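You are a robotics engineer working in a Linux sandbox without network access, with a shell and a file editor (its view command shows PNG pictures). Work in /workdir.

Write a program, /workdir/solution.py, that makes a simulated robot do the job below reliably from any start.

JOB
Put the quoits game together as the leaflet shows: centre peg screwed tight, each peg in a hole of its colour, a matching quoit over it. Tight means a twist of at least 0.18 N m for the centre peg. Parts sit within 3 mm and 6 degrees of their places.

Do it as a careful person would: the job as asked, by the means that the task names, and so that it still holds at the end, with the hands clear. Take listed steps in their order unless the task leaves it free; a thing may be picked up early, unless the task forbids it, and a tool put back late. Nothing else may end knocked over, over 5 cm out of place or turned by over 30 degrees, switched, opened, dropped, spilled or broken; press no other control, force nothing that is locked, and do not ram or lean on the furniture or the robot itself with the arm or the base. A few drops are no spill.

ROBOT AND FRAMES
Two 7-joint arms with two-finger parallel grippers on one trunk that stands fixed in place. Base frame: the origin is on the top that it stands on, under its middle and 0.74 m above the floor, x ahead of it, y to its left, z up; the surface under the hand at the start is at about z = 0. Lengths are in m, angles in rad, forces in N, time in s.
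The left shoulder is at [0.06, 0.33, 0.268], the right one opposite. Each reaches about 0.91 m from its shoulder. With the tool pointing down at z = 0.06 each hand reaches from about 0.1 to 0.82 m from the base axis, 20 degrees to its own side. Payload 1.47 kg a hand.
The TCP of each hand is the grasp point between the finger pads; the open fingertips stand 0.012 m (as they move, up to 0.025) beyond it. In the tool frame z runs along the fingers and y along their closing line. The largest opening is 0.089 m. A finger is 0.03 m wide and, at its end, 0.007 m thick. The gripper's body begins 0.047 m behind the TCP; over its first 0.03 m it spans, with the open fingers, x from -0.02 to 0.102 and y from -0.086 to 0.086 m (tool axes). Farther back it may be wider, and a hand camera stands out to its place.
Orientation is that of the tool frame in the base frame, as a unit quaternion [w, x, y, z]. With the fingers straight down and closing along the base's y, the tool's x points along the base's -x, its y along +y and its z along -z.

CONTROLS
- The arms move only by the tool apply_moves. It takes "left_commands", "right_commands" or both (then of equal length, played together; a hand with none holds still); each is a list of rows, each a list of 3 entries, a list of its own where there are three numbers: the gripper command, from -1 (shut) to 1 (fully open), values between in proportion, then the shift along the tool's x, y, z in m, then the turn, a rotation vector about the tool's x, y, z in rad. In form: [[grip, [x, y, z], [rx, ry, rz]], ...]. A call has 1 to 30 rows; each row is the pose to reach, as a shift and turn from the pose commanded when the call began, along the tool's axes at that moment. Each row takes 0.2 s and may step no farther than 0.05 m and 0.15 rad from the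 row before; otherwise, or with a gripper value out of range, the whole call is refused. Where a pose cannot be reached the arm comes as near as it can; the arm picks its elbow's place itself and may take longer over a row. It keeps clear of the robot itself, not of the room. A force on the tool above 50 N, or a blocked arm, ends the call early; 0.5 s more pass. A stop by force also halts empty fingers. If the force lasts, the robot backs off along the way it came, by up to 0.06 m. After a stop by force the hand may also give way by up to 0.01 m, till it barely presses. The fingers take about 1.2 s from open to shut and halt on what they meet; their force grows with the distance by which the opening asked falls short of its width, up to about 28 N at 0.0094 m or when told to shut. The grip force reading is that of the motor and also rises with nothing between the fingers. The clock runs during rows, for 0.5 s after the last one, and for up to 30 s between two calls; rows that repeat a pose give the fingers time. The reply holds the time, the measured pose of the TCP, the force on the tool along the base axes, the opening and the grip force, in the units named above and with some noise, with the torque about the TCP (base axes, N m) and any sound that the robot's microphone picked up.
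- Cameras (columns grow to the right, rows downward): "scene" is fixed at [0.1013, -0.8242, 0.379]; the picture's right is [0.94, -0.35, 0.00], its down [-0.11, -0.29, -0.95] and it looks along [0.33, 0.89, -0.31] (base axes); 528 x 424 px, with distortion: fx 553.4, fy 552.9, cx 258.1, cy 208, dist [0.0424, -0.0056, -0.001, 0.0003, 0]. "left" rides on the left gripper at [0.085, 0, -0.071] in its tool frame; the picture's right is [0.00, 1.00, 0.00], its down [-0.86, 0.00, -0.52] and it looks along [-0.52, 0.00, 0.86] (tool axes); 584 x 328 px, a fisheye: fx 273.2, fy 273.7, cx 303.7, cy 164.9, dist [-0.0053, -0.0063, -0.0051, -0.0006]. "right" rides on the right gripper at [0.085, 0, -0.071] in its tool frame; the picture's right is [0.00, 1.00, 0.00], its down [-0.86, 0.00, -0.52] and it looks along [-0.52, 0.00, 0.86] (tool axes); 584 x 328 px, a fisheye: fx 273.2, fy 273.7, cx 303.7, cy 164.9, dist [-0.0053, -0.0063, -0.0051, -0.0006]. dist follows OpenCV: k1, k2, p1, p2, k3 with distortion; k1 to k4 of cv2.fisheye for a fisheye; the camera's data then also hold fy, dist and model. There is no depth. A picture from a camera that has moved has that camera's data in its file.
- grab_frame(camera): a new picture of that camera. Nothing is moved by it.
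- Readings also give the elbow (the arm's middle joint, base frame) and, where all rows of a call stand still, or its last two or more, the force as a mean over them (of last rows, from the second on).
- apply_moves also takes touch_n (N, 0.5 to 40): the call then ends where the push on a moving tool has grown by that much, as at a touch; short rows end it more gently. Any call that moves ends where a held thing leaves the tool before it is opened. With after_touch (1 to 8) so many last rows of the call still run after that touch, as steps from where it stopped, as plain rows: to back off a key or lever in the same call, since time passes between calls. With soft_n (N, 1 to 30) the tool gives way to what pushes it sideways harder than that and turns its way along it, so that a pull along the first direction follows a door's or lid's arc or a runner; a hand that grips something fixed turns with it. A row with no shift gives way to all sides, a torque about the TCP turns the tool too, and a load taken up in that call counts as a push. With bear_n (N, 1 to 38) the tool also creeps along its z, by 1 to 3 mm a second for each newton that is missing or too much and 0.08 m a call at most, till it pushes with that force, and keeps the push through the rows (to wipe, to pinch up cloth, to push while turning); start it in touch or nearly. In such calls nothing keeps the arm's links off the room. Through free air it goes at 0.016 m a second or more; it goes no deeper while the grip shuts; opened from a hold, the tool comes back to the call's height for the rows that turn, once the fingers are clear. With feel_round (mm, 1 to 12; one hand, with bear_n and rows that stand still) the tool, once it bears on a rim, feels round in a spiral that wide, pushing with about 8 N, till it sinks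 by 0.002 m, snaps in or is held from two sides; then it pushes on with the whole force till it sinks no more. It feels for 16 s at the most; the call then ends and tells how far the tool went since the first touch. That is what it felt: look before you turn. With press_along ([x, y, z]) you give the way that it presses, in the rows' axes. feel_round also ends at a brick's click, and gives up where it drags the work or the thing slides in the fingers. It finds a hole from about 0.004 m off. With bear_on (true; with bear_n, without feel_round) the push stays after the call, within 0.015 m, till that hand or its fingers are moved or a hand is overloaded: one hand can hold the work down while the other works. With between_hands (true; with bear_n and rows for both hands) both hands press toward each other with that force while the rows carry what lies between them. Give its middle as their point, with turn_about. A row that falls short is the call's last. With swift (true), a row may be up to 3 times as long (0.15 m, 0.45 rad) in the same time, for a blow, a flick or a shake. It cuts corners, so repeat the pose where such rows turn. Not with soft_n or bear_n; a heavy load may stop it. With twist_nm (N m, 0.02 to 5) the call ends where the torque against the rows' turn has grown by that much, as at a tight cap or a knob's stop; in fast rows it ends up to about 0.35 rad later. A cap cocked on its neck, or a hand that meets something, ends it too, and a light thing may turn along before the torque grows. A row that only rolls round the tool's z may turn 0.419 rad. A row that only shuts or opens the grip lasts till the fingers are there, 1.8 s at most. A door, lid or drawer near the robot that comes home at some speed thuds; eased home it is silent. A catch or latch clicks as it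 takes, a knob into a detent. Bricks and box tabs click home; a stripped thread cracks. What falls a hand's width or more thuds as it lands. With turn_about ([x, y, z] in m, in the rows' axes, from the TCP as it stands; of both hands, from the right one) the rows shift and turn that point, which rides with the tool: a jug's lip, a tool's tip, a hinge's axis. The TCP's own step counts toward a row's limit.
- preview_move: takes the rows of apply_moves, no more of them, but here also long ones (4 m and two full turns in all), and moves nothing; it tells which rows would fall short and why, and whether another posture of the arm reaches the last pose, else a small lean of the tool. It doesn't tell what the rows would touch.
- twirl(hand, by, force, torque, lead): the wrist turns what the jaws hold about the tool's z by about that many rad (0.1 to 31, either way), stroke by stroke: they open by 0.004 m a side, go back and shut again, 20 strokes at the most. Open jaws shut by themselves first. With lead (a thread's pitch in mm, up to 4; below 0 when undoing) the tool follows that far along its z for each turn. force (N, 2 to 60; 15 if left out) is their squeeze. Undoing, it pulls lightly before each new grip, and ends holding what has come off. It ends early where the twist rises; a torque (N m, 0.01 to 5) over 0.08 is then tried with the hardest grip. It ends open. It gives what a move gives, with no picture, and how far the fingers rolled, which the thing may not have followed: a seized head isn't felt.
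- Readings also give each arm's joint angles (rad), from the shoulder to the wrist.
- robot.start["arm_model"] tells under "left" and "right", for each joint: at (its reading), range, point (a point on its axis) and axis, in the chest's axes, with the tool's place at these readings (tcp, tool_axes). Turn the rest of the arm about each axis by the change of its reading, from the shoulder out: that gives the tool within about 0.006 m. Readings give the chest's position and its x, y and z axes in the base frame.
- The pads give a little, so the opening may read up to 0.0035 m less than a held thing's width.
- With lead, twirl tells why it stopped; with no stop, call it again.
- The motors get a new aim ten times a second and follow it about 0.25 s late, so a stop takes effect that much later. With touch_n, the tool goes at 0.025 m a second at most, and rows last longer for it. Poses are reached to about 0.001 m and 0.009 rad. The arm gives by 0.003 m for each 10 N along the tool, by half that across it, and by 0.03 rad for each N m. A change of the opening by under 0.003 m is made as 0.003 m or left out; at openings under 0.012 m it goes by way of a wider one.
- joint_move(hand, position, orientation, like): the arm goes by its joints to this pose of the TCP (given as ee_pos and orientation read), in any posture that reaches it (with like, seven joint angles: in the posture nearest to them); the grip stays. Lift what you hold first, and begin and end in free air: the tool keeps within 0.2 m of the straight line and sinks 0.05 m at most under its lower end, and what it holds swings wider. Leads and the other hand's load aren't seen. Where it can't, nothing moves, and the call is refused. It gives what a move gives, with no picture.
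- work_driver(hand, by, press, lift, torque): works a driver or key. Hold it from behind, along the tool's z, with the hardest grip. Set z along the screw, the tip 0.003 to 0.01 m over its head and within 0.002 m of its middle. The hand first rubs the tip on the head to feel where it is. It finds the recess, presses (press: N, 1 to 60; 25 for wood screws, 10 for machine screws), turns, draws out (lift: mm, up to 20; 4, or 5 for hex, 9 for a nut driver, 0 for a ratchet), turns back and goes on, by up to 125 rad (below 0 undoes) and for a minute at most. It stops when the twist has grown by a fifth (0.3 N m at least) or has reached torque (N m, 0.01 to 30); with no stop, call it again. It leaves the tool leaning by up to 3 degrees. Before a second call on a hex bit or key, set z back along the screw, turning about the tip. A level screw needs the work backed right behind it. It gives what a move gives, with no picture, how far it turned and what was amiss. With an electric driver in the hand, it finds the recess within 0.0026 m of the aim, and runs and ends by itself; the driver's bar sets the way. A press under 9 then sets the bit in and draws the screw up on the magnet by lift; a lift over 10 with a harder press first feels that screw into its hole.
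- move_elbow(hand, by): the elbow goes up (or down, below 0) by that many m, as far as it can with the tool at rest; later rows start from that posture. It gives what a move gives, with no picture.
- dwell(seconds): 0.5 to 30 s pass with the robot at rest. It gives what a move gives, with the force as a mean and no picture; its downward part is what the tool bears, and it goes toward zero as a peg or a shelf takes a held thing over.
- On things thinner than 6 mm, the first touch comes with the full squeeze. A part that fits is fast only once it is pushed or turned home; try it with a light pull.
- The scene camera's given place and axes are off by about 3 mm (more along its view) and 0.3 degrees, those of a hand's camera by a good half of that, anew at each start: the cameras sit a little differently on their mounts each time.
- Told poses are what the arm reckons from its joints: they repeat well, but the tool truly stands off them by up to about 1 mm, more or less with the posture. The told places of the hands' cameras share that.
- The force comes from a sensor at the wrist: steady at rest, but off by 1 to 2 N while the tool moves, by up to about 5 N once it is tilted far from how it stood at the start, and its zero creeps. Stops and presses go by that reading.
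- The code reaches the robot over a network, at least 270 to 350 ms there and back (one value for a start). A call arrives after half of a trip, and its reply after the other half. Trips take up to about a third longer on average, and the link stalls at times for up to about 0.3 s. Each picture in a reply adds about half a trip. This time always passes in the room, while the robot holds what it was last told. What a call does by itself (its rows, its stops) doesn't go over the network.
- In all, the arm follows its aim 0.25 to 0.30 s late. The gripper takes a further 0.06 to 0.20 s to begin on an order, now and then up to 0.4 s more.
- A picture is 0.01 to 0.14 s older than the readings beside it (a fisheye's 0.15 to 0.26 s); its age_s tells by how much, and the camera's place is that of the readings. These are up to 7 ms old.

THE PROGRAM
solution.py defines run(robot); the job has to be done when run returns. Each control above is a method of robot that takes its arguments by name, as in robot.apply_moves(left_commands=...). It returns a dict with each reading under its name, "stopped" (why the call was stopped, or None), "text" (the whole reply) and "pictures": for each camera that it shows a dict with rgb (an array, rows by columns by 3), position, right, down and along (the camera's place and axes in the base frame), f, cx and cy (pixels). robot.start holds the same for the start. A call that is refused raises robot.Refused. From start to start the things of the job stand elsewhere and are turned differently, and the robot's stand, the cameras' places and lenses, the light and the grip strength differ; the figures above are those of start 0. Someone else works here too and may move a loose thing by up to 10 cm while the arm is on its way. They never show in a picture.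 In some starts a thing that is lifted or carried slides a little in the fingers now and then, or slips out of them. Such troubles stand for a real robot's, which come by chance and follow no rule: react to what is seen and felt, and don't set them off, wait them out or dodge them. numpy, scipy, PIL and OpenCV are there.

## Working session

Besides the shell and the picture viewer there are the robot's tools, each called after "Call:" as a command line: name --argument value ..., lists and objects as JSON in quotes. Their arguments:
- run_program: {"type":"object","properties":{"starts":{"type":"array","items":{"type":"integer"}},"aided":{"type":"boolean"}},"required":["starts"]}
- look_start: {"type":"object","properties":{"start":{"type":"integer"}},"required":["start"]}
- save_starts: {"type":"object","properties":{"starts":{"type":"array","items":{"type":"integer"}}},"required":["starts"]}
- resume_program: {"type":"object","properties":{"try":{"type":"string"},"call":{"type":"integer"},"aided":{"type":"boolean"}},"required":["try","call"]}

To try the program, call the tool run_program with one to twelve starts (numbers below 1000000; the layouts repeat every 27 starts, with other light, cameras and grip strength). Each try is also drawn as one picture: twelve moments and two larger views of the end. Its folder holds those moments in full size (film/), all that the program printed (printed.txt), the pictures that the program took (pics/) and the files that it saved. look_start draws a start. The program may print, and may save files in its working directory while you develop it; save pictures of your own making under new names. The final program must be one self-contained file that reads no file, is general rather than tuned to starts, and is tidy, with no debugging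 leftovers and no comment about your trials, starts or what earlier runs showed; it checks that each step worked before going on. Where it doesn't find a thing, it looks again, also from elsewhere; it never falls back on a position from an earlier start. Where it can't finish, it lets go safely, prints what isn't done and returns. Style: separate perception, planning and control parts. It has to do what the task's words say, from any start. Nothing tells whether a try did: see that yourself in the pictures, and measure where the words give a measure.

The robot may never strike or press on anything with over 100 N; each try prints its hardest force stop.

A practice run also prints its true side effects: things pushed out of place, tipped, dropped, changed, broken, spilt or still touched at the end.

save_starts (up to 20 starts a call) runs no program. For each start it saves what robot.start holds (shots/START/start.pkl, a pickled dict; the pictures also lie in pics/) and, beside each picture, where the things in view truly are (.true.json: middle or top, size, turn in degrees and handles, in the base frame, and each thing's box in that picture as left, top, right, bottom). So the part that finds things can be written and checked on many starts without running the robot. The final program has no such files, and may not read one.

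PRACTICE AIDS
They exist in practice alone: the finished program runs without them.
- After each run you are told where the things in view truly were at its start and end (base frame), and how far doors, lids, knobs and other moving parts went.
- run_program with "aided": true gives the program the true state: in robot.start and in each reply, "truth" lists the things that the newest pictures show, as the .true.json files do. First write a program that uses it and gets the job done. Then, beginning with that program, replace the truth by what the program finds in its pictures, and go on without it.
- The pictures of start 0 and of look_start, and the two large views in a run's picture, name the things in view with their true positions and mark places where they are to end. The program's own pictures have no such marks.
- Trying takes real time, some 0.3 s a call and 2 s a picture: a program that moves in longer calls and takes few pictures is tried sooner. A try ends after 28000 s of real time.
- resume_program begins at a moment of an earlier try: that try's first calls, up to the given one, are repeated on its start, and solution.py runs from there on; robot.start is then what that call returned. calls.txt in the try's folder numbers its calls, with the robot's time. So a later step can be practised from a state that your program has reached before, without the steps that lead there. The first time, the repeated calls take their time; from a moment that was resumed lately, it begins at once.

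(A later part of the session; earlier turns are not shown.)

```bash
cd /workdir && cat src/50_edges.py
```

```text
# ---- Exact poses from edges -------------------------------------------------

@dataclass
class Outline:
    """Edge points in a part's frame, their tangents, the way out of the part, and the colours inside."""
    points: np.ndarray
    along: np.ndarray
    out: np.ndarray
    colours: dict

    def where(self, keep):
        return Outline(self.points[keep], self.along[keep], self.out[keep], self.colours)


def tube_outline(centres, along, radius, eye, colours):
    along = np.broadcast_to(along, centres.shape)
    sight = eye - centres
    sight = sight - along * np.sum(sight * along, axis=1, keepdims=True)
    tip = np.minimum(radius / np.linalg.norm(sight, axis=1, keepdims=True), 0.9)
    side = np.cross(along, unit(sight)) * np.sqrt(1 - tip ** 2)
    out = np.vstack([unit(sight) * tip + side, unit(sight) * tip - side])
    return Outline(np.vstack([centres, centres]) + radius * out, np.vstack([along, along]), out, colours)


def rod_outline(start, end, radius, eye, colours):
    return tube_outline(lattice([0], [0], np.arange(start, end, 0.003)), UP, radius, eye, colours)


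def foot_outline(z, radius, eye, colours):
    """The stretch of a cylinder's lower rim that stands out against the background."""
    out = circle(1.0, 0.0, 40)
    rim = Outline(radius * out + z * UP, np.cross(UP, out), out - UP, colours)
    facing = np.sum(out * unit(eye - rim.points), axis=1)
    return rim.where(facing > 0.05 if eye[2] > z else facing < -0.05)


def head_outline(z, radius, eye, colours):
    sight = unit(eye - z * UP)
    across = unit(np.cross(sight, UP + 1e-6))
    out = circle(1.0, 0.0, 32)[:, :2] @ np.array([across, np.cross(sight, across)])
    return Outline(z * UP + radius * out, np.cross(sight, out), out, colours).where(out[:, 2] > -0.05)


def disc_outline(x, colour):
    out = circle(1.0, 0.0, 40)
    return Outline(circle(DISC_RADIUS, BAR[2], 40, x), np.cross(UP, out), out, {colour: 1.0})


def top_outline(size, xs, colours):
    """Stretches of the edges of a block's top."""
    sides = lattice(np.r_[-xs, xs], [-size[1] / 2, size[1] / 2], [size[2]])
    ends = lattice([-size[0] / 2, size[0] / 2], np.linspace(-0.35, 0.35, 4) * size[1], [size[2]])
    out = np.vstack([np.sign(sides) * [0, 1, 0], np.sign(ends) * [1, 0, 0]])
    return Outline(np.vstack([sides, ends]), np.cross(UP, out), out, colours)


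def outlines_of(part, eye):
    """The part's edges as seen from a point in its own frame."""
    own = {part.colour: 1.0}
    if part.kind == "bar":
        return [disc_outline(HOLE_OFFSET, part.colour), disc_outline(-HOLE_OFFSET, part.colour),
                top_outline(BAR, np.linspace(0.03, 0.085, 8), {"wood": 1.0, "brown": -0.7})]
    if part.kind == "holder":
        return [top_outline(HOLDER, np.linspace(0.005, 0.095, 8), {"wood": 1.0})]
    if part.kind == "quoit":
        centres = circle(QUOIT_RADIUS, QUOIT_TUBE, 48)
        return [tube_outline(centres, unit(np.cross(UP, centres)), QUOIT_TUBE, eye, {part.colour: 1.0, "wood": 1.0})]
    if part.kind == "centre peg":
        return [foot_outline(0.0, COLLAR_RADIUS, eye, own), rod_outline(0.002, COLLAR_LENGTH - 0.001, COLLAR_RADIUS, eye, own),
                rod_outline(COLLAR_LENGTH + 0.005, 0.089, CENTRE_RADIUS, eye, own),
                head_outline(CENTRE_LENGTH - CENTRE_RADIUS, CENTRE_RADIUS, eye, own)]
    outlines = [foot_outline(TENON_LENGTH, PEG_RADIUS, eye, own), rod_outline(TENON_LENGTH + 0.002, 0.075, PEG_RADIUS, eye, own),
                head_outline(PEG_LENGTH - PEG_RADIUS, PEG_RADIUS, eye, own)]
    in_a_hole = not part.lying and part.pose[2, 3] < 0.012
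    return outlines if in_a_hole else outlines + [foot_outline(0.0, TENON_RADIUS, eye, {"wood": 1.0})]


@dataclass
class Edges:
    """Outline points matched to a picture: where each was found, and how far it is trusted."""
    view: View
    points: np.ndarray
    found: np.ndarray
    normals: np.ndarray
    weights: np.ndarray

    def misses(self, pose, camera=None):
        return np.sum((self.view.project(carry(pose, self.points), camera) - self.found) * self.normals, axis=1)

    def support(self, pose):
        """The share of the outline in view that lies on an edge."""
        if len(self.points) < 12:
            return 0.0
        return np.mean((self.weights > 0.2) & (np.abs(self.misses(pose)) < 1.2))


def match_edges(view, pose, outlines, reach):
    """Looks across the outlines, `reach` pixels each way, for where the part's colours end."""
    steps = np.arange(-reach - 3.5, reach + 3.51, 0.5)
    matched = []
    for outline in outlines:
        outline = outline.where(view.sees(carry(pose, outline.points)) if len(outline.points) else [])
        if not len(outline.points):
            continue
        uv, ahead, beyond = (view.project(carry(pose, outline.points + 1e-4 * way)) for way in (0, outline.along, outline.out))
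        normals = unit((ahead - uv)[:, ::-1] * [1, -1])
        normals *= np.sign(np.sum(normals * (beyond - uv), axis=1, keepdims=True))
        lines = uv[:, None] + steps[:, None] * normals[:, None]
        inside = pixels_at(view.shares, lines) @ np.array([outline.colours.get(colour, 0.0) for colour in COLOURS])
        drop = (inside[:, :-8] - inside[:, 8:])[:, 3:-3]
        rough = np.argmax(drop * (1 - 0.3 * (steps[7:-7] / reach) ** 2), axis=1) + 7
        shade = np.sqrt(pixels_at(view.rgb, lines))
        rows = np.arange(len(uv))[:, None]
        window = rough[:, None] + np.arange(-5, 6)
        contrast = shade[rows[:, 0], rough + 6] - shade[rows[:, 0], rough - 6]
        slope = np.sum((shade[rows, window + 1] - shade[rows, window - 1]) * unit(contrast)[:, None], axis=-1)
        slope = np.maximum(slope - 0.5 * slope.max(axis=1, keepdims=True), 0) + 1e-9
        offset = np.sum(slope * steps[window], axis=1) / slope.sum(axis=1)
        weights = ramp(drop[rows[:, 0], rough - 7], 0.15, 0.5) * ramp(np.linalg.norm(contrast, axis=1), 0.3, 1.2)
        matched.append((outline.points, uv + offset[:, None] * normals, normals, weights))
    empty = (np.zeros((0, 3)), np.zeros((0, 2)), np.zeros((0, 2)), np.zeros(0))
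    return Edges(view, *map(np.concatenate, zip(empty, *matched)))


def match_part(view, part, reach):
    return match_edges(view, part.pose, outlines_of(part, carry(inverse(part.pose), view.eye)), reach)


def adjust(misses, weights, spreads, start, scale):
    """Robust least squares for unknowns that are expected within `spreads` of zero."""
    values = np.array(start, float)
    free = np.flatnonzero(spreads)
    for _ in range(4):
        miss = misses(values)
        slopes = np.array([misses(values + 1e-5 * np.eye(len(values))[k]) - miss for k in free]).T / 1e-5
        trust = weights / (1 + (miss / scale) ** 2) ** 2 / scale ** 2
        prior = 1 / np.asarray(spreads)[free] ** 2
        values[free] -= np.linalg.solve(slopes.T @ (slopes * trust[:, None]) + np.diag(prior),
                                        slopes.T @ (trust * miss) + prior * values[free])
    return values


def nudge(values):
    return shift(*values[:3]) @ turn(*values[3:])


ON_TABLE = (0.01, 0.01, 0, 0, 0, 0.1)
IN_HAND = (0.006, 0.002, 0.003, 0.03, 0.1, 0.03)
MOUNT = (0.0015, 0.0015, 0.002, 0.003, 0.003, 0.003)


def fit(view, part, spreads=ON_TABLE, frame=None, reaches=(7, 4, 2, 2), outlines=None):
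    """Shifts and turns a part, along and about the axes of `frame`, onto its edges in a picture.

    Returns the support that the edges give, and the part in its new pose.
    """
    frame = shift(*part.middle) if frame is None else frame
    local, values = inverse(frame) @ part.pose, np.zeros(6)
    for reach in reaches:
        edges = match_edges(view, part.pose, outlines, reach) if outlines else match_part(view, part, reach)
        if edges.weights.sum() < 5:
            return 0.0, part
        values = adjust(lambda v: edges.misses(frame @ nudge(v) @ local), edges.weights, spreads, values, 0.45 * reach)
        part = part.at(frame @ nudge(values) @ local)
    return edges.support(part.pose), part


def calibrate(views, parts, mount):
    """The camera's true place on its mount: the one at which all views agree on where the parts are."""
    poses, values = [part.pose for part in parts], np.zeros(6 + 3 * len(parts))
    values[:6] = np.r_[mount[:3, 3], rotvec(mount)]

    def placed(v, k):
        return poses[k] @ flat_pose(*v[6 + 3 * k:9 + 3 * k])

    for reach in (4, 2, 2):
        seen = []
        for view in views:
            view.pose = view.given @ nudge(values[:6])
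            seen += [(k, match_part(view, part.at(placed(values, k)), reach)) for k, part in enumerate(parts)
                     if np.linalg.norm(part.middle - view.eye) < min(0.6, 1.8 * view.eye[2])]
        seen = [(k, edges) for k, edges in seen if edges.weights.sum() > 15]
        if not seen:
            return mount
        values = adjust(lambda v: np.concatenate([e.misses(placed(v, k), e.view.given @ nudge(v[:6])) for k, e in seen]),
                        0.2 * np.concatenate([edges.weights for _, edges in seen]),
                        np.r_[MOUNT, [0.01, 0.01, 0.05] * len(parts)], values, 0.4 * reach)
    for view in views:
        view.pose = view.given @ nudge(values[:6])
    return nudge(values[:6])
```

```bash
cd /workdir && cat src/60_plan.py src/70_site.py
```

```text
# =============================================================================
# PLANNING
# =============================================================================

# ---- Grips ------------------------------------------------------------------

WIDTH = {"bar": BAR[1], "quoit": 2 * QUOIT_TUBE, "peg": 2 * PEG_RADIUS, "centre peg": 2 * CENTRE_RADIUS}
OPENING = {"bar": 0.066, "quoit": 0.032, "peg": 0.038, "centre peg": 0.046}
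RELEASE = {"bar": 0.058, "quoit": 0.024, "peg": 0.032, "centre peg": 0.04}
PALM = 0.047  # how far behind the TCP the gripper's body begins
LIFT = 0.105
STROKE = 4.4  # how far the wrist turns the centre peg at a time
NO_BALLS = np.zeros((0, 4))


def low_grip(part, pose, point, yaw, degrees):
    """Fingers on a part that lies on the table, their lowest corner just clear of it."""
    pitch, tip = np.radians(degrees), finger_reach(WIDTH[part.kind])
    axes = tool_down(yaw, pitch)
    x, y, _ = point - carry(axes, [-0.016 * np.clip(degrees / 45, -1, 1), 0, tip])
    return inverse(shift(x, y, 0.002 + tip * np.cos(pitch) + 0.016 * abs(np.sin(pitch))) @ axes) @ pose


def grips_of(part):
    """Ways to hold a part, as (cost, the part's pose in the tool frame), the cheapest first."""
    if part.kind == "bar":  # beside the middle, which has to stay free for the other bar
        grips = [(far + facing + tilt, low_grip(part, shift(), np.array([x, 0, 0]), yaw, degrees))
                 for x, far in ((-0.045, 0), (-0.07, 1.5)) for yaw, facing in ((0, 0), (np.pi, 0.6))
                 for degrees, tilt in ((0, 0), (22, 0.4), (-22, 0.8), (40, 1.2))]
    elif part.kind == "quoit":  # by its wall, tilted so that the hand passes beside the peg
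        grips = [(cost, low_grip(part, shift(), np.array([0, side * QUOIT_RADIUS, 0]), 0, degrees))
                 for degrees, cost in ((45, 0), (35, 0.4), (56, 0.8), (0, 0.9), (20, 1.0), (-22, 1.4)) for side in (1, -1)]
    elif part.lying:  # from the head's side, so that it can be stood up
        pose = lying_pose(part)
        grips = [(cost, low_grip(part, pose, carry(pose, [0, 0, 0.64 * part.rod[1]]), yaw, degrees))
                 for yaw, degrees, cost in ((np.pi, 45, 0), (np.pi, 55, 0.3), (np.pi, 35, 0.6),
                                            (np.pi, 0, 1), (0, 0, 1), (0, 35, 1.5))]
    else:
        grips = [(cost, inverse(shift(z=0.07) @ tool_down(0, np.radians(degrees)) @ shift(z=-0.007)))
                 for degrees, cost in ((0, 0), (18, 0.7), (-18, 1.0), (36, 1.6), (-36, 2.2))]
    return sorted(grips, key=lambda grip: grip[0])


def same_poses(part, pose):
    """The poses in which a part looks the same as in this one, and a cost for each."""
    if part.at(pose).lying:
        return pose @ flat_poses([[0, 0]], [0, -0.25, 0.25]), np.array([0, 1.0, 1.0])
    count = 2 if part.kind == "bar" else 24
    return pose @ flat_poses([[0, 0]], np.arange(count) * 2 * np.pi / count), np.zeros(count)


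def nearest_same(part, goal, pose):
    """The pose that looks like `goal` and takes the least turning from `pose`."""
    relative = inverse(goal) @ pose
    yaw = np.arctan2(relative[1, 0] - relative[0, 1], relative[0, 0] + relative[1, 1])
    return goal @ turn(z=yaw - wrap(yaw, np.pi) if part.kind == "bar" else yaw)


def moved_balls(pose, spheres):
    return np.c_[carry(pose, spheres[:, :3]), spheres[:, 3]]


def grown(spheres, margin):
    return spheres + [0, 0, 0, margin]


def gap_between(centres, radii, others, other_radii):
    """Least gap between each of a stack of sphere sets and another set, or the same stack of sets."""
    squares = (np.sum(centres ** 2, axis=-1)[..., None] + np.sum(others ** 2, axis=-1)[..., None, :]
               - 2 * centres @ np.swapaxes(others, -1, -2))
    return np.min(np.sqrt(np.maximum(squares, 0)) - radii[:, None] - other_radii, axis=(-2, -1))


# ---- Postures and paths -----------------------------------------------------

class Space:
    """The room that one arm has: solids, spheres of the other arm, the table and the arm itself."""
    LINK_MARGIN = 0.01

    def __init__(self, arm, solids, spheres):
        self.arm, self.solids, self.spheres = arm, solids, spheres
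        self.bounds = [np.abs(s.pose[:3, :3]) @ s.half + s.rounding for s in solids]

    def room_for(self, centres, radii):
        room = np.full(len(centres), 0.05)
        low, high = (centres - radii[:, None]).min(axis=1), (centres + radii[:, None]).max(axis=1)
        for solid, bound in zip(self.solids, self.bounds):
            near = np.all((low - 0.05 < solid.pose[:3, 3] + bound) & (high + 0.05 > solid.pose[:3, 3] - bound), axis=1)
            if near.any():
                room[near] = np.minimum(room[near], np.min(solid.distance(centres[near]) - radii, axis=1))
        return np.minimum(room, gap_between(centres, radii, self.spheres[:, :3], self.spheres[:, 3]))

    def hand_room(self, poses, tool_balls):
        """Clearance of the hand alone; its fingertips may come down to the table."""
        centres = tool_balls[:, :3] @ poses[:, :3, :3].transpose(0, 2, 1) + poses[:, None, :3, 3]
        floor = np.min(centres[..., 2] - 1.15 * tool_balls[:, 3], axis=1) + 0.004
        own = self.arm.link_balls[self.arm.ball_link == 0]
        room = np.minimum(self.room_for(centres, tool_balls[:, 3]), gap_between(centres, tool_balls[:, 3], own[:, :3], own[:, 3]))
        return np.minimum(room, np.where(floor > 0, floor + 0.012, floor))

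    def arm_room(self, postures, tool_balls):
        """Clearance of the links from everything, and of the hand from the links."""
        centres, radii = self.arm.spheres(postures, tool_balls)
        link = np.r_[self.arm.ball_link, np.full(len(tool_balls), 7)]
        moving, outer, inner = (link > 1) & (link < 7), link > 4, link < 3
        own = gap_between(centres[:, outer], radii[outer], centres[:, inner], radii[inner])
        floor = np.min(centres[:, moving, 2] - radii[moving], axis=1)
        return np.min([own, floor, self.room_for(centres[:, moving], radii[moving])], axis=0) - self.LINK_MARGIN

    def room(self, postures, tool_balls):
        postures = np.atleast_2d(postures)
        return np.minimum(self.arm_room(postures, tool_balls), self.hand_room(self.arm.tool(postures), tool_balls))


def awkwardness(arm, postures):
    """Cost of postures: a swung elbow, a flipped or straight wrist, a stretched arm, joints near their stops."""
    _, _, twist, elbow, wrist, bend, roll = postures.T
    to_stop = np.minimum(postures - arm.limits[:, 0], arm.limits[:, 1] - postures)
    return (0.7 * twist ** 2 + 0.2 * wrist ** 2 + 0.04 * roll ** 2 + 1.5 * (bend < 0) + 2 * ramp(elbow, 1.2, 0.55)
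            + 2 * ramp(np.abs(bend), 0.45, 0.1) + np.sum(ramp(to_stop, 0.45, 0.1), axis=1))


def find_path(space, start, goal, tool_balls):
    """Postures between which the arm can go straight, in its joints, from start to goal."""
    arm, random = space.arm, np.random.default_rng(0)
    ends = np.array([start, goal])
    nodes = [ends]
    for rise in (0.05, 0.12, 0.22):
        raised, missing = arm.follow(ends, shift(z=rise) @ arm.tool(ends))
        nodes.append(raised[missing < 0.02])
    mixed = start + random.uniform(-0.1, 1.1, (240, 1)) * (goal - start)
    mixed[:160] += random.normal(size=(160, 7)) * [0.35, 0.35, 0.15, 0.4, 0.3, 0.4, 0.6] - [0, 0.25, 0, 0.1, 0, -0.2, 0]
    mixed[160:, 1:6] = [-0.4, 0, 1.3, 0, 1.6] + random.normal(size=(80, 5)) * [0.25, 0.2, 0.35, 0.5, 0.5]
    end_room = np.minimum(space.room(ends, tool_balls) - 0.002, 0.02)
    end_balls = arm.spheres(ends, tool_balls)[0]

    def passable(a, b):
        reach = np.abs(b - a) @ [0.8, 0.8, 0.5, 0.6, 0.3, 0.35, 0.2]
        postures = np.linspace(a, b, int(reach / 0.025) + 2)
        from_ends = np.linalg.norm(arm.spheres(postures, tool_balls)[0][:, None] - end_balls, axis=-1).max(axis=-1)
        needed = np.minimum(np.min(end_room + 0.12 * np.maximum(from_ends - 0.03, 0), axis=1), 0.02)
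        return np.all(space.room(postures, tool_balls) > needed)

    if passable(start, goal):
        return [goal]
    nodes = np.vstack(nodes + [mixed[space.room(mixed, tool_balls) > 0.025]])
    nodes = nodes[(np.arange(len(nodes)) < 2) | arm.within_limits(nodes)]
    lengths = np.linalg.norm((nodes[:, None] - nodes) * [1.5, 1.5, 1, 1, 0.6, 0.6, 0.3], axis=-1) + 0.3
    tried = set()
    while len(tried) < 600:
        before = csgraph.dijkstra(lengths, indices=0, return_predecessors=True)[1]
        if before[1] < 0:
            break
        route = [1]
        while route[0] != 0:
            route.insert(0, before[route[0]])
        for a, b in zip(route, route[1:]):
            if (a, b) not in tried and not passable(nodes[a], nodes[b]):
                lengths[a, b] = lengths[b, a] = 0
            tried |= {(a, b), (b, a)}
            if not lengths[a, b]:
                break
        else:
            return list(nodes[route[1:]])
    return None


def legs_of(arm, start, goal):
    """Splits a joint move so that on each leg the tool stays near its straight line."""
    points = arm.tool(np.linspace(start, goal, 9))[:, :3, 3]
    strays = np.linalg.norm(points - np.linspace(points[0], points[-1], 9), axis=1).max()
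    if strays < 0.1 and points[:, 2].min() > min(points[[0, -1], 2]) - 0.025:
        return [goal]
    return legs_of(arm, start, (start + goal) / 2) + legs_of(arm, (start + goal) / 2, goal)


@dataclass
class Reach:
    """A way for a hand to come straight down to a pose, while the other arm rests in `park`."""
    hand: str
    contact: np.ndarray
    lift: float
    posture: np.ndarray  # above the contact pose by `lift`
    park: np.ndarray
    cost: float
    grip: np.ndarray = None


def other_hand(hand):
    return HANDS[hand == "left"]


def cheapest(reaches):
    return min((reach for reach in reaches if reach), key=lambda reach: reach.cost, default=None)


class Planner:
    """Plans moves among `parts`, from the arms' present `postures`; it keeps both lists by reference."""

    def __init__(self, arms, room, parts, postures):
        self.arms, self.room, self.parts, self.postures = arms, room, parts, postures
        self.fixtures = mast_solids() + room.solids() + [s for arm in arms.values() for s in foot_solids(arm)]
        self.parks = {}
        for hand, arm in arms.items():
            parks = np.array([[yaw, *shape] for yaw in np.linspace(-2.8, 2.8, 17)
                              for shape in ((-0.45, 0, 1.25, 0, 2.1, 0), (0.2, 0, 0.75, 0, 1.5, 0), (-0.3, 0, 1.8, 0, 1.6, 0))])
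            parks = parks[self.space(hand, []).room(parks, hand_balls(FULL_GAP)) > 0.025]
            self.parks[hand] = (parks, *arm.spheres(parks, hand_balls(FULL_GAP)))

    def space(self, hand, parts, other_posture=None):
        """Without a posture, only the column of the other arm counts."""
        other = self.arms[other_hand(hand)]
        if other_posture is None:
            spheres = np.vstack([other.link_balls[other.ball_link == 0], balls(other.shoulder - [[0, 0, 0.06], [0, 0, 0]], 0.07)])
        else:
            centres, radii = other.spheres(other_posture, hand_balls(FULL_GAP))
            spheres = np.c_[centres[0], radii + 0.005]
        return Space(self.arms[hand], self.fixtures + [s for part in parts for s in part.solids()], spheres)

    def others(self, part):
        return [other for other in self.parts if other is not part]

    def park_beside(self, hand, trail, tool_balls):
        """A rest for the other arm, clear of these postures: the present one if that will do."""
        other = other_hand(hand)
        parks, centres, radii = self.parks[other]
        own, own_radii = self.arms[hand].spheres(trail, tool_balls)
        gaps = np.min([gap_between(centres, radii, step, own_radii) for step in own], axis=0)
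        effort = np.abs(parks - self.postures[other]).sum(axis=1)
        outward = np.abs(self.arms[other].tool(parks)[:, 1, 3])
        best = np.argmin(np.where(effort < 0.7, -1.0, 0.15 * effort - outward) + 6 * ramp(gaps, 0.1, 0.02) + 99 * (gaps < 0.02))
        return parks[best] if gaps[best] >= 0.02 else None

    def reach(self, hand, contacts, costs, gaps, parts, load=NO_BALLS, lifts=(LIFT,), spin=0.0):
        """The cheapest of the contact poses that the hand can come down to, or None.

        `gaps` are the openings that the hand will have there, `load` the spheres of what it takes
        or brings, and `spin` how far it will roll each way about its z.
        """
        arm, space = self.arms[hand], self.space(hand, parts)
        empty = np.vstack([hand_balls(gap) for gap in gaps])
        laden = np.vstack([empty, load])
        postures, index = arm.postures(contacts, (0, 0.35, -0.35, 0.75, -0.75, 1.2, -1.2))
        best = None
        for extra, lift in enumerate(lifts if len(index) else ()):
            room = np.full(len(contacts), -1.0)
            alive = np.unique(index)
            room[alive] = space.hand_room(contacts[alive], empty)
            heights = np.linspace(0, lift, int(lift / 0.02) + 1)[1:]
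            for height in heights:
                alive = alive[room[alive] > 0.002]
                if len(alive):
                    raised = shift(z=height) @ contacts[alive]
                    room[alive] = np.minimum(room[alive], space.hand_room(raised, laden if height > 0.03 else empty))
            totals = (costs[index] + 0.8 * extra + 2 * ramp(room[index], 0.014, 0.002) + awkwardness(arm, postures)
                      + 0.04 * np.abs(postures - self.postures[hand]).sum(axis=1) + 2 * bool(spin) * np.abs(postures[:, 6]))
            order = [k for k in np.argsort(totals) if room[index[k]] > 0.002]
            if order:
                order = np.array(order)[space.arm_room(postures[order], empty) > 0]
            for k in order[:12]:
                if best and best.cost <= totals[k]:
                    break
                contact = contacts[index[k]]
                ways = [[shift(z=height) @ contact for height in np.linspace(0, lift, 3)]]
                ways += [[contact @ turn(z=roll) for roll in np.linspace(0, side * spin, 7)] for side in (1, -1) if spin]
                trails = [self.trail(space, postures[k], way, empty) for way in ways]
                park = None if any(t is None for t in trails) else self.park_beside(hand, np.vstack(trails), laden)
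                if park is not None:
                    tight = ramp(space.arm_room(np.vstack(trails), empty).min(), 0.02, 0)
                    best = cheapest([best, Reach(hand, contact, lift, trails[0][-1], park, totals[k] + tight)])
        return best

    @staticmethod
    def trail(space, posture, poses, tool_balls):
        """The postures that the arm passes when its rows lead through these poses, if it has room."""
        trail = []
        for pose in poses:
            (reached,), missing = space.arm.follow(posture, pose)
            if missing[0] > 0.001 or (trail and np.abs(reached - posture)[:6].max() > 0.7):
                return None
            posture = reached
            trail.append(posture)
        trail = np.array(trail)
        fine = space.arm.within_limits(trail).all() and trail[:, 3].min() > 0.55 and space.room(trail, tool_balls).min() > 0
        return trail if fine else None

    def picking(self, hand, part, grip, parts=None):
        poses, costs = same_poses(part, part.pose)
        on_a_peg = part.kind == "quoit" and part.pose[2, 3] > 0.01
        reach = self.reach(hand, poses @ inverse(grip), costs, (OPENING[part.kind], WIDTH[part.kind]),
                           self.others(part) if parts is None else parts, moved_balls(grip, part.balls()),
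                           (LIFT,) if on_a_peg else (LIFT, 0.06))
        return reach and replace(reach, grip=grip)

    def placing(self, hand, part, grip, goals, parts=None, spin=0.0):
        poses, costs = map(np.concatenate, zip(*(same_poses(part, goal) for goal in goals)))
        reach = self.reach(hand, poses @ inverse(grip), costs, (RELEASE[part.kind],),
                           self.others(part) if parts is None else parts, moved_balls(grip, part.balls()), spin=spin)
        return reach and replace(reach, grip=grip)

    def transfer(self, part, goals, hands=HANDS, spin=0.0):
        """The best way to take a part with which the same hand can bring it to one of the goals."""
        best = None
        for cost, grip in grips_of(part)[:1 if spin else None]:
            for hand in hands:
                if best and best.cost < cost + 0.5:
                    return best
                pick = self.picking(hand, part, grip)
                place = pick and self.placing(hand, part, grip, goals, spin=spin)
                if place:
                    best = cheapest([best, replace(pick, cost=cost + pick.cost + place.cost)])
        return best

    def picking_cost(self, hand, part):
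        """What it costs this hand to take the part, with only tall neighbours in the way."""
        tall = [other for other in self.others(part) if other.kind in ("peg", "holder")]
        best = np.inf
        for cost, grip in grips_of(part):
            reach = cost + 0.5 < best and self.picking(hand, part, grip, tall)
            if reach:
                best = min(best, cost + reach.cost)
        return best

    def viewing(self, target, height, hands=HANDS, parts=None, avoid=()):
        """A pose from which a hand's camera has a free view of a point, unlike the eyes in `avoid`."""
        parts = self.parts if parts is None else parts
        poses, costs = [], []
        for yaw in np.arange(12) * np.pi / 6:
            for pitch, cost in ((0.3, 0), (0, 0.2), (0.7, 0.3), (-0.25, 1.0), (1.15, 1.2)):
                for distance in (height, 1.4 * height):
                    poses.append(shift(*target) @ tool_down(yaw, pitch) @ shift(*-(EYE + distance * GAZE)))
                    costs.append(cost + 2 * (distance / height - 1))
        poses, costs = np.array(poses), np.array(costs)
        eyes = poses[:, :3, :3] @ EYE + poses[:, :3, 3]
        sight = eyes[:, None] + np.linspace(0, 0.85, 12)[:, None] * (target - eyes[:, None])
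        for eye in avoid:
            costs = costs + 4 * ramp(np.linalg.norm(eyes - eye, axis=1), 0.15, 0.03)
        reaches = []
        for hand in hands:
            arm = self.arms[hand]
            columns = arm.link_balls[arm.ball_link < 2]
            free = np.minimum(self.space(hand, []).room_for(sight, np.zeros(12)),
                              gap_between(sight, np.zeros(12), columns[:, :3], columns[:, 3])) > 0.012
            if free.any():
                reaches.append(self.reach(hand, poses[free], costs[free], (FULL_GAP,), parts, lifts=(0.0,)))
        return cheapest(reaches)

    def path(self, hand, goal, tool_balls, parts):
        space = self.space(hand, parts, self.postures[other_hand(hand)])
        path = find_path(space, self.postures[hand], goal, tool_balls)
        if path is None:
            raise Trouble(f"the {hand} arm finds no free way")
        return [leg for a, b in zip([self.postures[hand]] + path, path) for leg in legs_of(self.arms[hand], a, b)]
# ---- Where to build, and where to put things aside --------------------------

def sockets(bar):
    """Poses of the two pegs of a bar."""
    return [bar @ shift(side * HOLE_OFFSET, 0, BAR[2] - TENON_LENGTH) for side in (1, -1)]


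def quoit_seat(socket):
    return socket @ shift(z=TENON_LENGTH)


def finished_game(site):
    """All parts of the game, with the lower bar at this pose."""
    bars = [Part("bar", "red", site), Part("bar", "blue", site @ turn(z=np.pi / 2))]
    pegs = [Part("peg", bar.colour, socket) for bar in bars for socket in sockets(bar.pose)]
    quoits = [Part("quoit", peg.colour, quoit_seat(peg.pose)) for peg in pegs]
    return bars + [Part("centre peg", "yellow", site @ shift(z=BAR[2]))] + pegs + quoits


def footprint():
    """Discs that cover the finished game, seen from above."""
    arm = np.array([[0.05, 0, 0, 0.03], [HOLE_OFFSET, 0, 0, QUOIT_RADIUS + QUOIT_TUBE]])
    return np.vstack([moved_balls(turn(z=quarter * np.pi / 2), arm) for quarter in range(4)])


def plan_gap(poses, spheres, others):
    """Gap, seen from above, between `spheres` at each of the poses and other spheres."""
    centres = spheres[:, :3] @ poses[:, :3, :3].transpose(0, 2, 1) + poses[:, None, :3, 3]
    return gap_between(centres[..., :2], spheres[:, 3], others[:, :2], others[:, 3])


def shadow(part):
    """Spheres that cover a part, in the base frame."""
    if part.kind == "holder":
        return moved_balls(part.pose, balls(lattice(np.linspace(-0.08, 0.08, 5), [0], [0]), 0.032))
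    return moved_balls(part.pose, part.balls())


def fixed_shadow(planner):
    """Discs that cover the robot's feet and the leaflet."""
    leaflet = balls(lattice(np.linspace(-0.18, 0.18, 9), [-0.065, 0, 0.065], [0]), 0.04)
    return np.vstack([balls([[0, 0, 0], [-0.06, 0, 0]], 0.07), moved_balls(planner.room.leaflet, leaflet)]
                     + [balls(arm.shoulder, 0.1) for arm in planner.arms.values()])


def in_the_way(site, part, margin=0.02):
    return plan_gap(site[None], footprint(), shadow(part))[0] < margin


def table_places(planner, inset, cell=0.025):
    places = lattice(np.arange(-0.4, 0.9, cell), np.arange(-1.0, 1.0, cell), [0])
    return places[planner.room.inset(places) > inset]


def strain(planner, hand, points):
    """Cost of working at points with the fingers straight down: none at a comfortable distance."""
    shoulder = planner.arms[hand].shoulder[:2]
    distance = np.linalg.norm(points[..., :2] - shoulder, axis=-1)
    way = points[..., None, :2] + np.linspace(0, 0.8, 8)[:, None] * (shoulder - points[..., None, :2])
    past_mast = np.linalg.norm(way - [-0.08, 0], axis=-1).min(axis=-1)
    return (4 * ramp(distance, 0.33, 0.2) ** 2 + 4 * ramp(distance, 0.56, 0.73) ** 2 + 2 * ramp(past_mast, 0.17, 0.08)
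            + 20 * ((distance < 0.2) | (distance > 0.72)))


def site_trouble(planner, site, peg_hands, holder):
    """Cost of the moves at a site, or infinity if a step cannot be done there."""
    game = finished_game(site)
    total = 0.0
    for count, part in reversed(list(enumerate(game))):
        there = holder + (game[:count] if part.kind != "peg" else [p for p in game[:7] if p is not part])
        grips = grips_of(part)[:{"bar": 4, "quoit": 2}.get(part.kind, 1)]
        spin = STROKE / 2 if part.kind == "centre peg" else 0.0
        reach = cheapest(planner.placing(hand, part, grip, [part.pose], there, spin)
                         for hand in (peg_hands if part.kind == "peg" else HANDS) for _, grip in grips)
        if not reach:
            return np.inf
        total += reach.cost
    return total


def choose_site(planner):
    """The pose of the lower bar at which the game is built with the fewest and easiest moves."""
    parts = [part for part in planner.parts if part.kind != "holder"]
    holder = [part for part in planner.parts if part.kind == "holder"]
    lower = next(part for part in parts if part.name == "lower bar")
    effort = {part: {hand: planner.picking_cost(hand, part) for hand in HANDS} for part in parts}
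    sites = np.concatenate([lower.pose[None], flat_poses(table_places(planner, 0.16), np.arange(6) * np.pi / 12)])
    fixed = np.vstack([fixed_shadow(planner)] + [shadow(part) for part in holder])
    room = plan_gap(sites, footprint(), fixed)
    costs = 3 * ramp(room, 0.1, 0.01) ** 2 + 2 * ramp(planner.room.inset(sites[:, :3, 3]), 0.22, 0.16) + 100 * (room < 0.01)
    costs[1:] += 2.0
    holes = circle(HOLE_OFFSET, count=4) @ sites[:, :3, :3].transpose(0, 2, 1) + sites[:, None, :3, 3]
    at_holes = {hand: strain(planner, hand, holes).mean(axis=1) for hand in HANDS}
    at_middle = {hand: strain(planner, hand, sites[:, :3, 3]) for hand in HANDS}
    for part in parts:
        work = at_holes if part.kind in ("peg", "quoit") else at_middle
        direct = np.min([work[hand] + min(effort[part][hand], 30) for hand in HANDS], axis=0)
        passed_on = np.minimum(*work.values()) + min(*effort[part].values(), 30) + (25 if part.kind == "peg" else 3)
        costs += np.minimum(direct, passed_on)
        if part is not lower and part.kind != "peg":
            gap = plan_gap(sites, footprint(), shadow(part))
            costs += 2.5 * (gap < 0.02) + 0.7 * ramp(gap, 0.06, 0.02)
    peg_hands = [hand for hand in HANDS if all(effort[part][hand] < np.inf for part in parts if part.kind == "peg")] or HANDS
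    best, best_cost = None, np.inf
    for _ in range(30):
        k = np.argmin(costs)
        if costs[k] + 3 > best_cost or costs[k] == np.inf:
            break
        site = sites[k]
        if k and abs(wrap(heading(site) - heading(lower.pose), np.pi)) > np.pi / 4:
            site = site @ turn(z=np.pi / 2)
        total = costs[k] + 0.4 * site_trouble(planner, site, peg_hands, holder)
        if total < best_cost:
            best, best_cost = site, total
        turned = np.abs(wrap(np.arctan2(sites[:, 1, 0], sites[:, 0, 0]) - heading(site), np.pi / 2))
        costs[(np.linalg.norm(sites[:, :2, 3] - site[:2, 3], axis=1) < 0.04) & (turned < 0.3)] = np.inf
    if best is None:
        raise Trouble("there is no place on the table at which both arms can build the game")
    return best


def free_spots(planner, part, site, hands, upright=False):
    """Poses on the bare table, clear of the game's place, at which these hands can work on a part."""
    places = table_places(planner, 0.07)
    local = lying_pose(part) if part.is_rod and not upright else np.eye(4)
    turns = 1 if part.kind == "quoit" or upright else 12
    poses = flat_poses(places, np.arange(turns) * (np.pi if part.kind == "bar" else 2 * np.pi) / turns, local)
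    taken = np.vstack([fixed_shadow(planner), moved_balls(site, footprint())] + [shadow(p) for p in planner.others(part)])
    middles = poses[:, :3, :3] @ carry(inverse(part.pose), part.middle) + poses[:, :3, 3]
    costs = sum(strain(planner, hand, middles) for hand in hands) + np.linalg.norm(middles - part.middle, axis=1)
    costs += 0.5 * np.linalg.norm(middles - site[:3, 3], axis=1)
    poses, middles, costs = (array[costs < 25] for array in (poses, middles, costs))
    room = plan_gap(poses, part.balls(), taken) if len(poses) else np.zeros(0)
    ends = part.balls()[:, :3] @ poses[:, :3, :3].transpose(0, 2, 1) + poses[:, None, :3, 3]
    costs += 3 * ramp(room, 0.08, 0.02) ** 2 + np.where((room > 0.02) & (planner.room.inset(ends).min(axis=1) > 0.04), 0, np.inf)
    for _ in range(12):
        if not len(costs) or costs.min() == np.inf:
            return
        best = np.argmin(costs)
        yield poses[best]
        costs[np.linalg.norm(middles - middles[best], axis=1) < 0.05] = np.inf
```

```bash
cd /workdir && cat tmp/t2.py tmp/dbg.py tmp/t5.py tmp/layouts.py; cat tmp/body.py; ls runs; cat shots/0/pics/000_scene.true.json | head -c 2500
```

```text
import sys,pickle,time; sys.path.insert(0,'tmp')
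from sol import *
from layouts import truth
from mont import mont
st0=pickle.load(open('shots/0/start.pkl','rb')); arms={h:Arm(st0,h) for h in HANDS}
MAST=np.vstack([balls([[0,0,.02]],.055),balls(lattice([-.09,-.05,0,.05],[0],[.09]),.035),balls(np.linspace([-.015,0,.1],[-.19,0,1.],30),.025)])
def mkview(st,p,mount=np.eye(4)):
    v=View(p,mount)
    for h in HANDS:
        C,r=arms[h].spheres(st[h+'_joint angles'],hand_balls(st[h+'_finger_gap'])); v.hide(C[0],r)
    v.hide(MAST[:,:3],MAST[:,3]); return v
PAL=np.array([[0,0,255],[255,0,0],[0,255,255],[120,180,220],[-100,-140,-120],[60,130,60],[220,220,220]])
def show(sh): return np.clip(sh[...,:7]@PAL,0,255).astype(np.uint8)
if __name__=='__main__':
  ims=[]
  for s in (3,5,7,8,11,15,16,20,21,23):
    L=pickle.load(open(f'runs/010_start{s}/log.pkl','rb')); t0=time.time()
    views=[mkview(st,p) for c,st,p in L]; t1=time.time()
    cm=ColourMap(views,(0.25,0),0.95,0.004); room=find_room(cm); t2=time.time()
    T=truth(s); out=[]
    lf=[t for t in T if t['name']=='leaflet']
    print(s,'table',np.degrees(heading(room.table)).round(1),room.half_size.round(3),'leaf',[(((room.leaflet[:2,3]-t['centre'][:2])*1000).round(),round(wrap(np.degrees(heading(room.leaflet))-t['yaw'],180),1)) for t in lf])
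    for p in [Part('bar','red',shift()),Part('bar','blue',shift()),Part('holder','brown',shift()),Part('quoit','red',shift()),Part('quoit','blue',shift()),Part('peg','red',shift()),Part('peg','blue',shift()),Part('centre peg','yellow',turn(y=1.5)),Part('peg','red',turn(y=1.5)),Part('peg','blue',turn(y=1.5)),Part('centre peg','yellow',shift())]:
        f=search(cm,p,0.1); tt=[t for t in T if t['name'].endswith(p.name)]
        out.append(p.name[:7]+':'+' '.join('%.2f/%.0f'%(sc,min([np.linalg.norm(q.middle[:2]-t['centre'][:2]) for t in tt]+[9.999])*1000) for sc,q in f))
    print('   ',' | '.join(out),'t',np.round([t1-t0,t2-t1,time.time()-t2],1))
    im=show(cm.sheet(0)).copy(); P=lambda X:((X[:,[1,0]]-[cm.ys[0],cm.xs[0]])/cm.cell).astype(np.int32)
    sq=np.array([[1,1,0],[1,-1,0],[-1,-1,0],[-1,1,0]])
    cv2.polylines(im,[P(carry(room.table,sq*[*room.half_size,0])),P(carry(room.leaflet,sq*[.21,.0965,0]))],True,(255,0,255),1); ims.append(im[::-1,::-1])
  mont(ims,4,'tmp/a.jpg',0.85)
import sys,pickle,time; sys.path.insert(0,'/workdir/tmp')
from t2 import *
def tpart(t):
    n=t['name'];c=np.array(t['centre']);yaw=np.radians(t['yaw'])
    if 'bar' in n: return Part('bar','red' if 'lower' in n else 'blue',flat_pose(c[0],c[1],yaw,t['foot_top_z'][0]))
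    if 'quoit' in n: return Part('quoit',n.split()[0],shift(c[0],c[1],c[2]-.007))
    if 'holder' in n: return Part('holder','brown',flat_pose(c[0],c[1],yaw))
    if n=='leaflet': return None
    p=Part('centre peg','yellow',shift()) if 'centre' in n else Part('peg',n.split()[0],shift())
    return p.at(lying_pose(p,c[0],c[1],yaw) if t['tilt']>60 else shift(c[0],c[1],c[2]-p.rod[1]/2))
def draw(view,parts,S=4,pad=15,reach=2):
    im=cv2.resize(view.rgb[...,::-1].astype(np.uint8),None,fx=S,fy=S,interpolation=cv2.INTER_CUBIC)
    im=(255*(im/255.)**0.7).astype(np.uint8); U=[]
    for p in parts:
        e=match_part(view,p,reach); uv=view.project(carry(p.pose,e.points)); U.append(uv)
        for a,b,w in zip(uv,e.found,e.weights):
            cv2.circle(im,tuple(np.round((a+.5)*S-.5).astype(int)),1,(255,255,255),-1)
            if w>.2: cv2.circle(im,tuple(np.round((b+.5)*S-.5).astype(int)),1,(0,255,0),-1)
    U=np.vstack(U)
    if not len(U): return im[:50,:50]
    lo=np.maximum(U.min(0)-pad,0).astype(int)*S; hi=(U.max(0)+pad).astype(int)*S
    return im[lo[1]:hi[1],lo[0]:hi[0]]
def fitin(im,w=500,h=420):
    s=min(w/im.shape[1],h/im.shape[0]); return cv2.resize(im,None,fx=s,fy=s,interpolation=cv2.INTER_AREA if s<1 else cv2.INTER_CUBIC)
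def toolof(st,h):
    T=shift(*st[h+'_ee_pos']);w,x,y,z=st[h+'_orientation'];T[:3,:3]=Rotation.from_quat([x,y,z,w]).as_matrix();return T
from dbg import *
from layouts import truth
ims=[]
def setup(k):
    st=pickle.load(open(f'shots/{k}/start.pkl','rb')); T=truth(k)
    parts=[p for p in map(tpart,T) if p]
    if not any(p.kind=='holder' for p in parts):
        P=np.array([p.middle for p in parts if p.kind=='peg']); d=P[0]-P[1]; parts.append(Part('holder','brown',flat_pose(*P.mean(0)[:2],np.arctan2(d[1],d[0]))))
    try: L=pickle.load(open(f'runs/010_start{k}/log.pkl','rb'))
    except: L=[(c,st,p) for c,p in st['pictures'].items()]
    lf=[t for t in T if t['name']=='leaflet']
    if len(L)>3: room=find_room(ColourMap([mkview(s,p) for c,s,p in L],(0.25,0),0.95,0.004))
    else:
        t=lf[0]; yaw=np.radians(t['yaw']); 
        if np.array([-np.sin(yaw),np.cos(yaw)])@(np.array(t['centre'][:2])-np.mean([p.middle[:2] for p in parts],0))<0: yaw+=np.pi
        leaf=flat_pose(*t['centre'][:2],yaw); ty=np.round(yaw/(np.pi/4))*np.pi/4
        room=Room(flat_pose(*t['centre'][:2],ty)@shift(0,.11-.407),np.array([.62,.407]),leaf)
    return st,Planner(arms,room,parts,{h:np.array(st[h+'_joint angles']) for h in HANDS})
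def plot(pl,site=None,extra=()):
    S=230; im=np.full((400,400,3),255,np.uint8); P=lambda x,y:(int(200-y*S),int(270-x*S))
    sq=np.array([[1,1,0],[1,-1,0],[-1,-1,0],[-1,1,0]]); r=pl.room
    cv2.polylines(im,[np.array([P(*p[:2]) for p in carry(r.table,sq*[*r.half_size,0])])],True,(0,120,0),1)
    col=dict(red=(0,0,255),blue=(255,0,0),yellow=(0,180,220),brown=(60,90,130))
    for b in fixed_shadow(pl): cv2.circle(im,P(*b[:2]),int(b[3]*S),(170,170,170),-1)
    if site is not None:
        for b in moved_balls(site,footprint()): cv2.circle(im,P(*b[:2]),int(b[3]*S),(150,255,150),-1)
    for p in list(pl.parts)[::-1]+list(extra):
        for b in shadow(p): cv2.circle(im,P(*b[:2]),max(1,int(b[3]*S)),col[p.colour],1)
    cv2.rectangle(im,(0,0),(399,399),(0,0,0),1); return im
if __name__=='__main__':
  for k in map(int,sys.argv[1:]):
    st,pl=setup(k); t=time.time()
    try: site=choose_site(pl)
    except Trouble as e: site=None; print(e)
    t=time.time()-t
    print(k,'t%.0f'%t,'parks',[len(pl.parks[h][0]) for h in HANDS],'start room',[pl.space(h,pl.parts,pl.postures[other_hand(h)]).room(pl.postures[h]+np.linspace(-3,3,13)[:,None]*np.eye(7)[6],hand_balls(FULL_GAP)).min().round(3).item() for h in HANDS],' '.join('%s:%s'%(p.name[:1]+p.name.split()[-1][:1],'/'.join('%.1f'%pl.picking_cost(h,p) for h in HANDS).replace('inf','-')) for p in pl.parts if p.kind!='holder'),flush=True)
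    ims.append(plot(pl,site))
  mont(ims,5,'tmp/a%s.png'%sys.argv[1],labels=sys.argv[1:])
import json,glob,numpy as np,cv2,pickle,sys
sys.path.insert(0,'tmp')
from mont import mont
def truth(k):
    T={}
    out=[]
    for f in glob.glob(f'shots/{k}/pics/*.true.json'):
        for t in json.load(open(f))['things']:
            key=(t['name'],tuple(t['centre']))
            if key not in T: T[key]=1; out.append(t)
    return out
if __name__=='__main__':
  ims=[]
  for k in range(27):
    S=160; im=np.full((330,330,3),255,np.uint8)
    P=lambda x,y:(int(165-y*S),int(215-x*S))
    for y in (.33,-.33):
        cv2.circle(im,P(.06,y),int(.065*S),(0,0,0),1)
        cv2.circle(im,P(.06,y),int(.215*S),(200,200,200),1)
        cv2.circle(im,P(.06,y),int(.725*S),(200,200,200),1)
    cv2.circle(im,P(0,0),int(.05*S),(0,0,0),-1)
    for t in truth(k):
        n=t['name']; x,y,_=t['centre']; a=np.radians(t['yaw']); l,w,_=t['size']
        col=(255,0,0) if 'blue' in n or 'upper' in n else (0,0,255) if 'red' in n or 'lower' in n else (0,180,220) if 'centre' in n else (80,80,80)
        if 'quoit' in n: cv2.circle(im,P(x,y),int(.04*S),col,2)
        elif n.endswith(' peg'): cv2.circle(im,P(x,y),3,col,-1)
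        else:
            c,s=np.cos(a),np.sin(a)
            pts=np.array([P(x+c*i*l/2-s*j*w/2,y+s*i*l/2+c*j*w/2) for i,j in((1,1),(1,-1),(-1,-1),(-1,1))])
            cv2.polylines(im,[pts],True,col,1)
    cv2.rectangle(im,(0,0),(329,329),(0,0,0),1)
    ims.append(im)
  mont(ims,6,'tmp/a.png')
import pickle
def run(robot):
    st=dict(robot.start); log=[]; arms={h:Arm(st,h) for h in HANDS}
    def jm(h,q):
        q0=np.array(st[h+'_joint angles']); n=int(np.abs(q-q0).max()/0.6)+1
        for qq in np.linspace(q0,q,n+1)[1:]:
            T=arms[h].tool(qq)[0]; x,y,z,w=Rotation.from_matrix(T[:3,:3]).as_quat()
            t=st['time_s']
            st.update(robot.joint_move(hand=h,position=T[:3,3].tolist(),orientation=[w,x,y,z],like=qq.tolist())); print(round(st['time_s']-t,2),(np.array(st[h+'_joint angles'])-qq).round(2),st['stopped'])
    along=unit(np.array([-.25,-1,0.])); right=UP.copy(); down=np.cross(along,right)
    C=np.array([right,down,along]).T; M=np.array([[0,1,0],[-.857,0,-.515],[-.515,0,.857]]).T
    T=np.eye(4);T[:3,:3]=C@M.T;T[:3,3]=[.27,.25,.52]
    q,_=arms['left'].postures([T],(0,.5,-.5,1,-1)); print(q.round(2))
    jm('left',q[np.argmin(np.abs(q-st['left_joint angles']).sum(1))])
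    for q1,q4 in ((0,1.2),(-1.4,1.2),(-2.9,1.2),(-.25,.6),(1.2,.6)):
        jm('right',np.array([q1,0.15,0,q4,0,.9,0]))
        log.append(('left',{k:v for k,v in st.items() if k!='pictures'},robot.grab_frame(camera='left')['pictures']['left']))
    pickle.dump(log,open('log.pkl','wb'))
003_start0
004_start0
005_start0
006_start0
007_start0
008_start0
009_start0
010_start11
010_start15
010_start16
010_start20
010_start21
010_start23
010_start3
010_start5
010_start7
010_start8
011_start0
{"time_s": 0.0, "things": [{"name": "lower bar", "centre": [0.346, 0.04, 0.016], "size": [0.27, 0.045, 0.032], "yaw": -93.0, "tilt": 0, "foot_top_z": [0.0, 0.032], "box": [186, 220, 247, 290]}, {"name": "upper bar", "centre": [0.403, 0.347, 0.01], "size": [0.27, 0.045, 0.02], "yaw": 69.0, "tilt": 0, "foot_top_z": [0.0, 0.02], "box": [182, 180, 214, 223]}, {"name": "blue peg", "centre": [0.232, 0.422, 0.055], "size": [0.018, 0.018, 0.096], "yaw": -77.0, "tilt": 0, "foot_top_z": [0.007, 0.103], "box": [110, 158, 121, 194]}, {"name": "blue quoit", "centre": [0.226, -0.275, 0.007], "size": [0.086, 0.086, 0.014], "yaw": -162.0, "tilt": 0, "foot_top_z": [0.0, 0.014], "box": [151, 341, 225, 389]}, {"name": "red peg", "centre": [0.243, 0.373, 0.055], "size": [0.018, 0.018, 0.096], "yaw": -77.0, "tilt": 0, "foot_top_z": [0.007, 0.103], "box": [119, 162, 130, 200]}, {"name": "red quoit", "centre": [0.17, -0.075, 0.007], "size": [0.086, 0.086, 0.014], "yaw": -144.0, "tilt": 0, "foot_top_z": [0.0, 0.014], "box": [87, 281, 148, 314]}, {"name": "red peg", "centre": [0.254, 0.325, 0.055], "size": [0.018, 0.018, 0.096], "yaw": -77.0, "tilt": 0, "foot_top_z": [0.007, 0.103], "box": [127, 167, 138, 206]}, {"name": "red quoit", "centre": [0.455, -0.017, 0.007], "size": [0.086, 0.086, 0.014], "yaw": -57.0,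 "tilt": 0, "foot_top_z": [0.0, 0.014], "box": [258, 244, 307, 269]}, {"name": "blue peg", "centre": [0.265, 0.276, 0.055], "size": [0.018, 0.018, 0.096], "yaw": -77.0, "tilt": 0, "foot_top_z": [0.007, 0.103], "box": [136, 172, 147, 211]}, {"name": "blue quoit", "centre": [0.428, -0.267, 0.007], "size": [0.086, 0.086, 0.014], "yaw": -28.0, "tilt": 0, "foot_top_z": [0.0, 0.014], "box": [306, 309, 373, 350]}, {"name": "centre peg", "centre": [0.265, 0.09, 0.014], "size": [0.03, 0.03, 0.117], "yaw": 81.0, "tilt": 92, "foot_top_z": [-0.003, 0.03], "box": [153, 229, 171, 265]}, {"name": "leaflet", "centre": [0.643, 0.04, 0.133], "size": [0.42, 0.193, 0.265], "yaw": -89.0, "tilt": 0, "foot_top_z": [0.0, 0.265], "box": [272, 84, 481, 289]}, {"name": "peg holder", "centre": [0.248, 0.349, 0.011], "size": [0.2, 0.05, 0.022], "yaw": -77.0, "tilt": 0, "foot_top_z": [0.0, 0.022], "box": [103, 191, 159, 225]}]}
```

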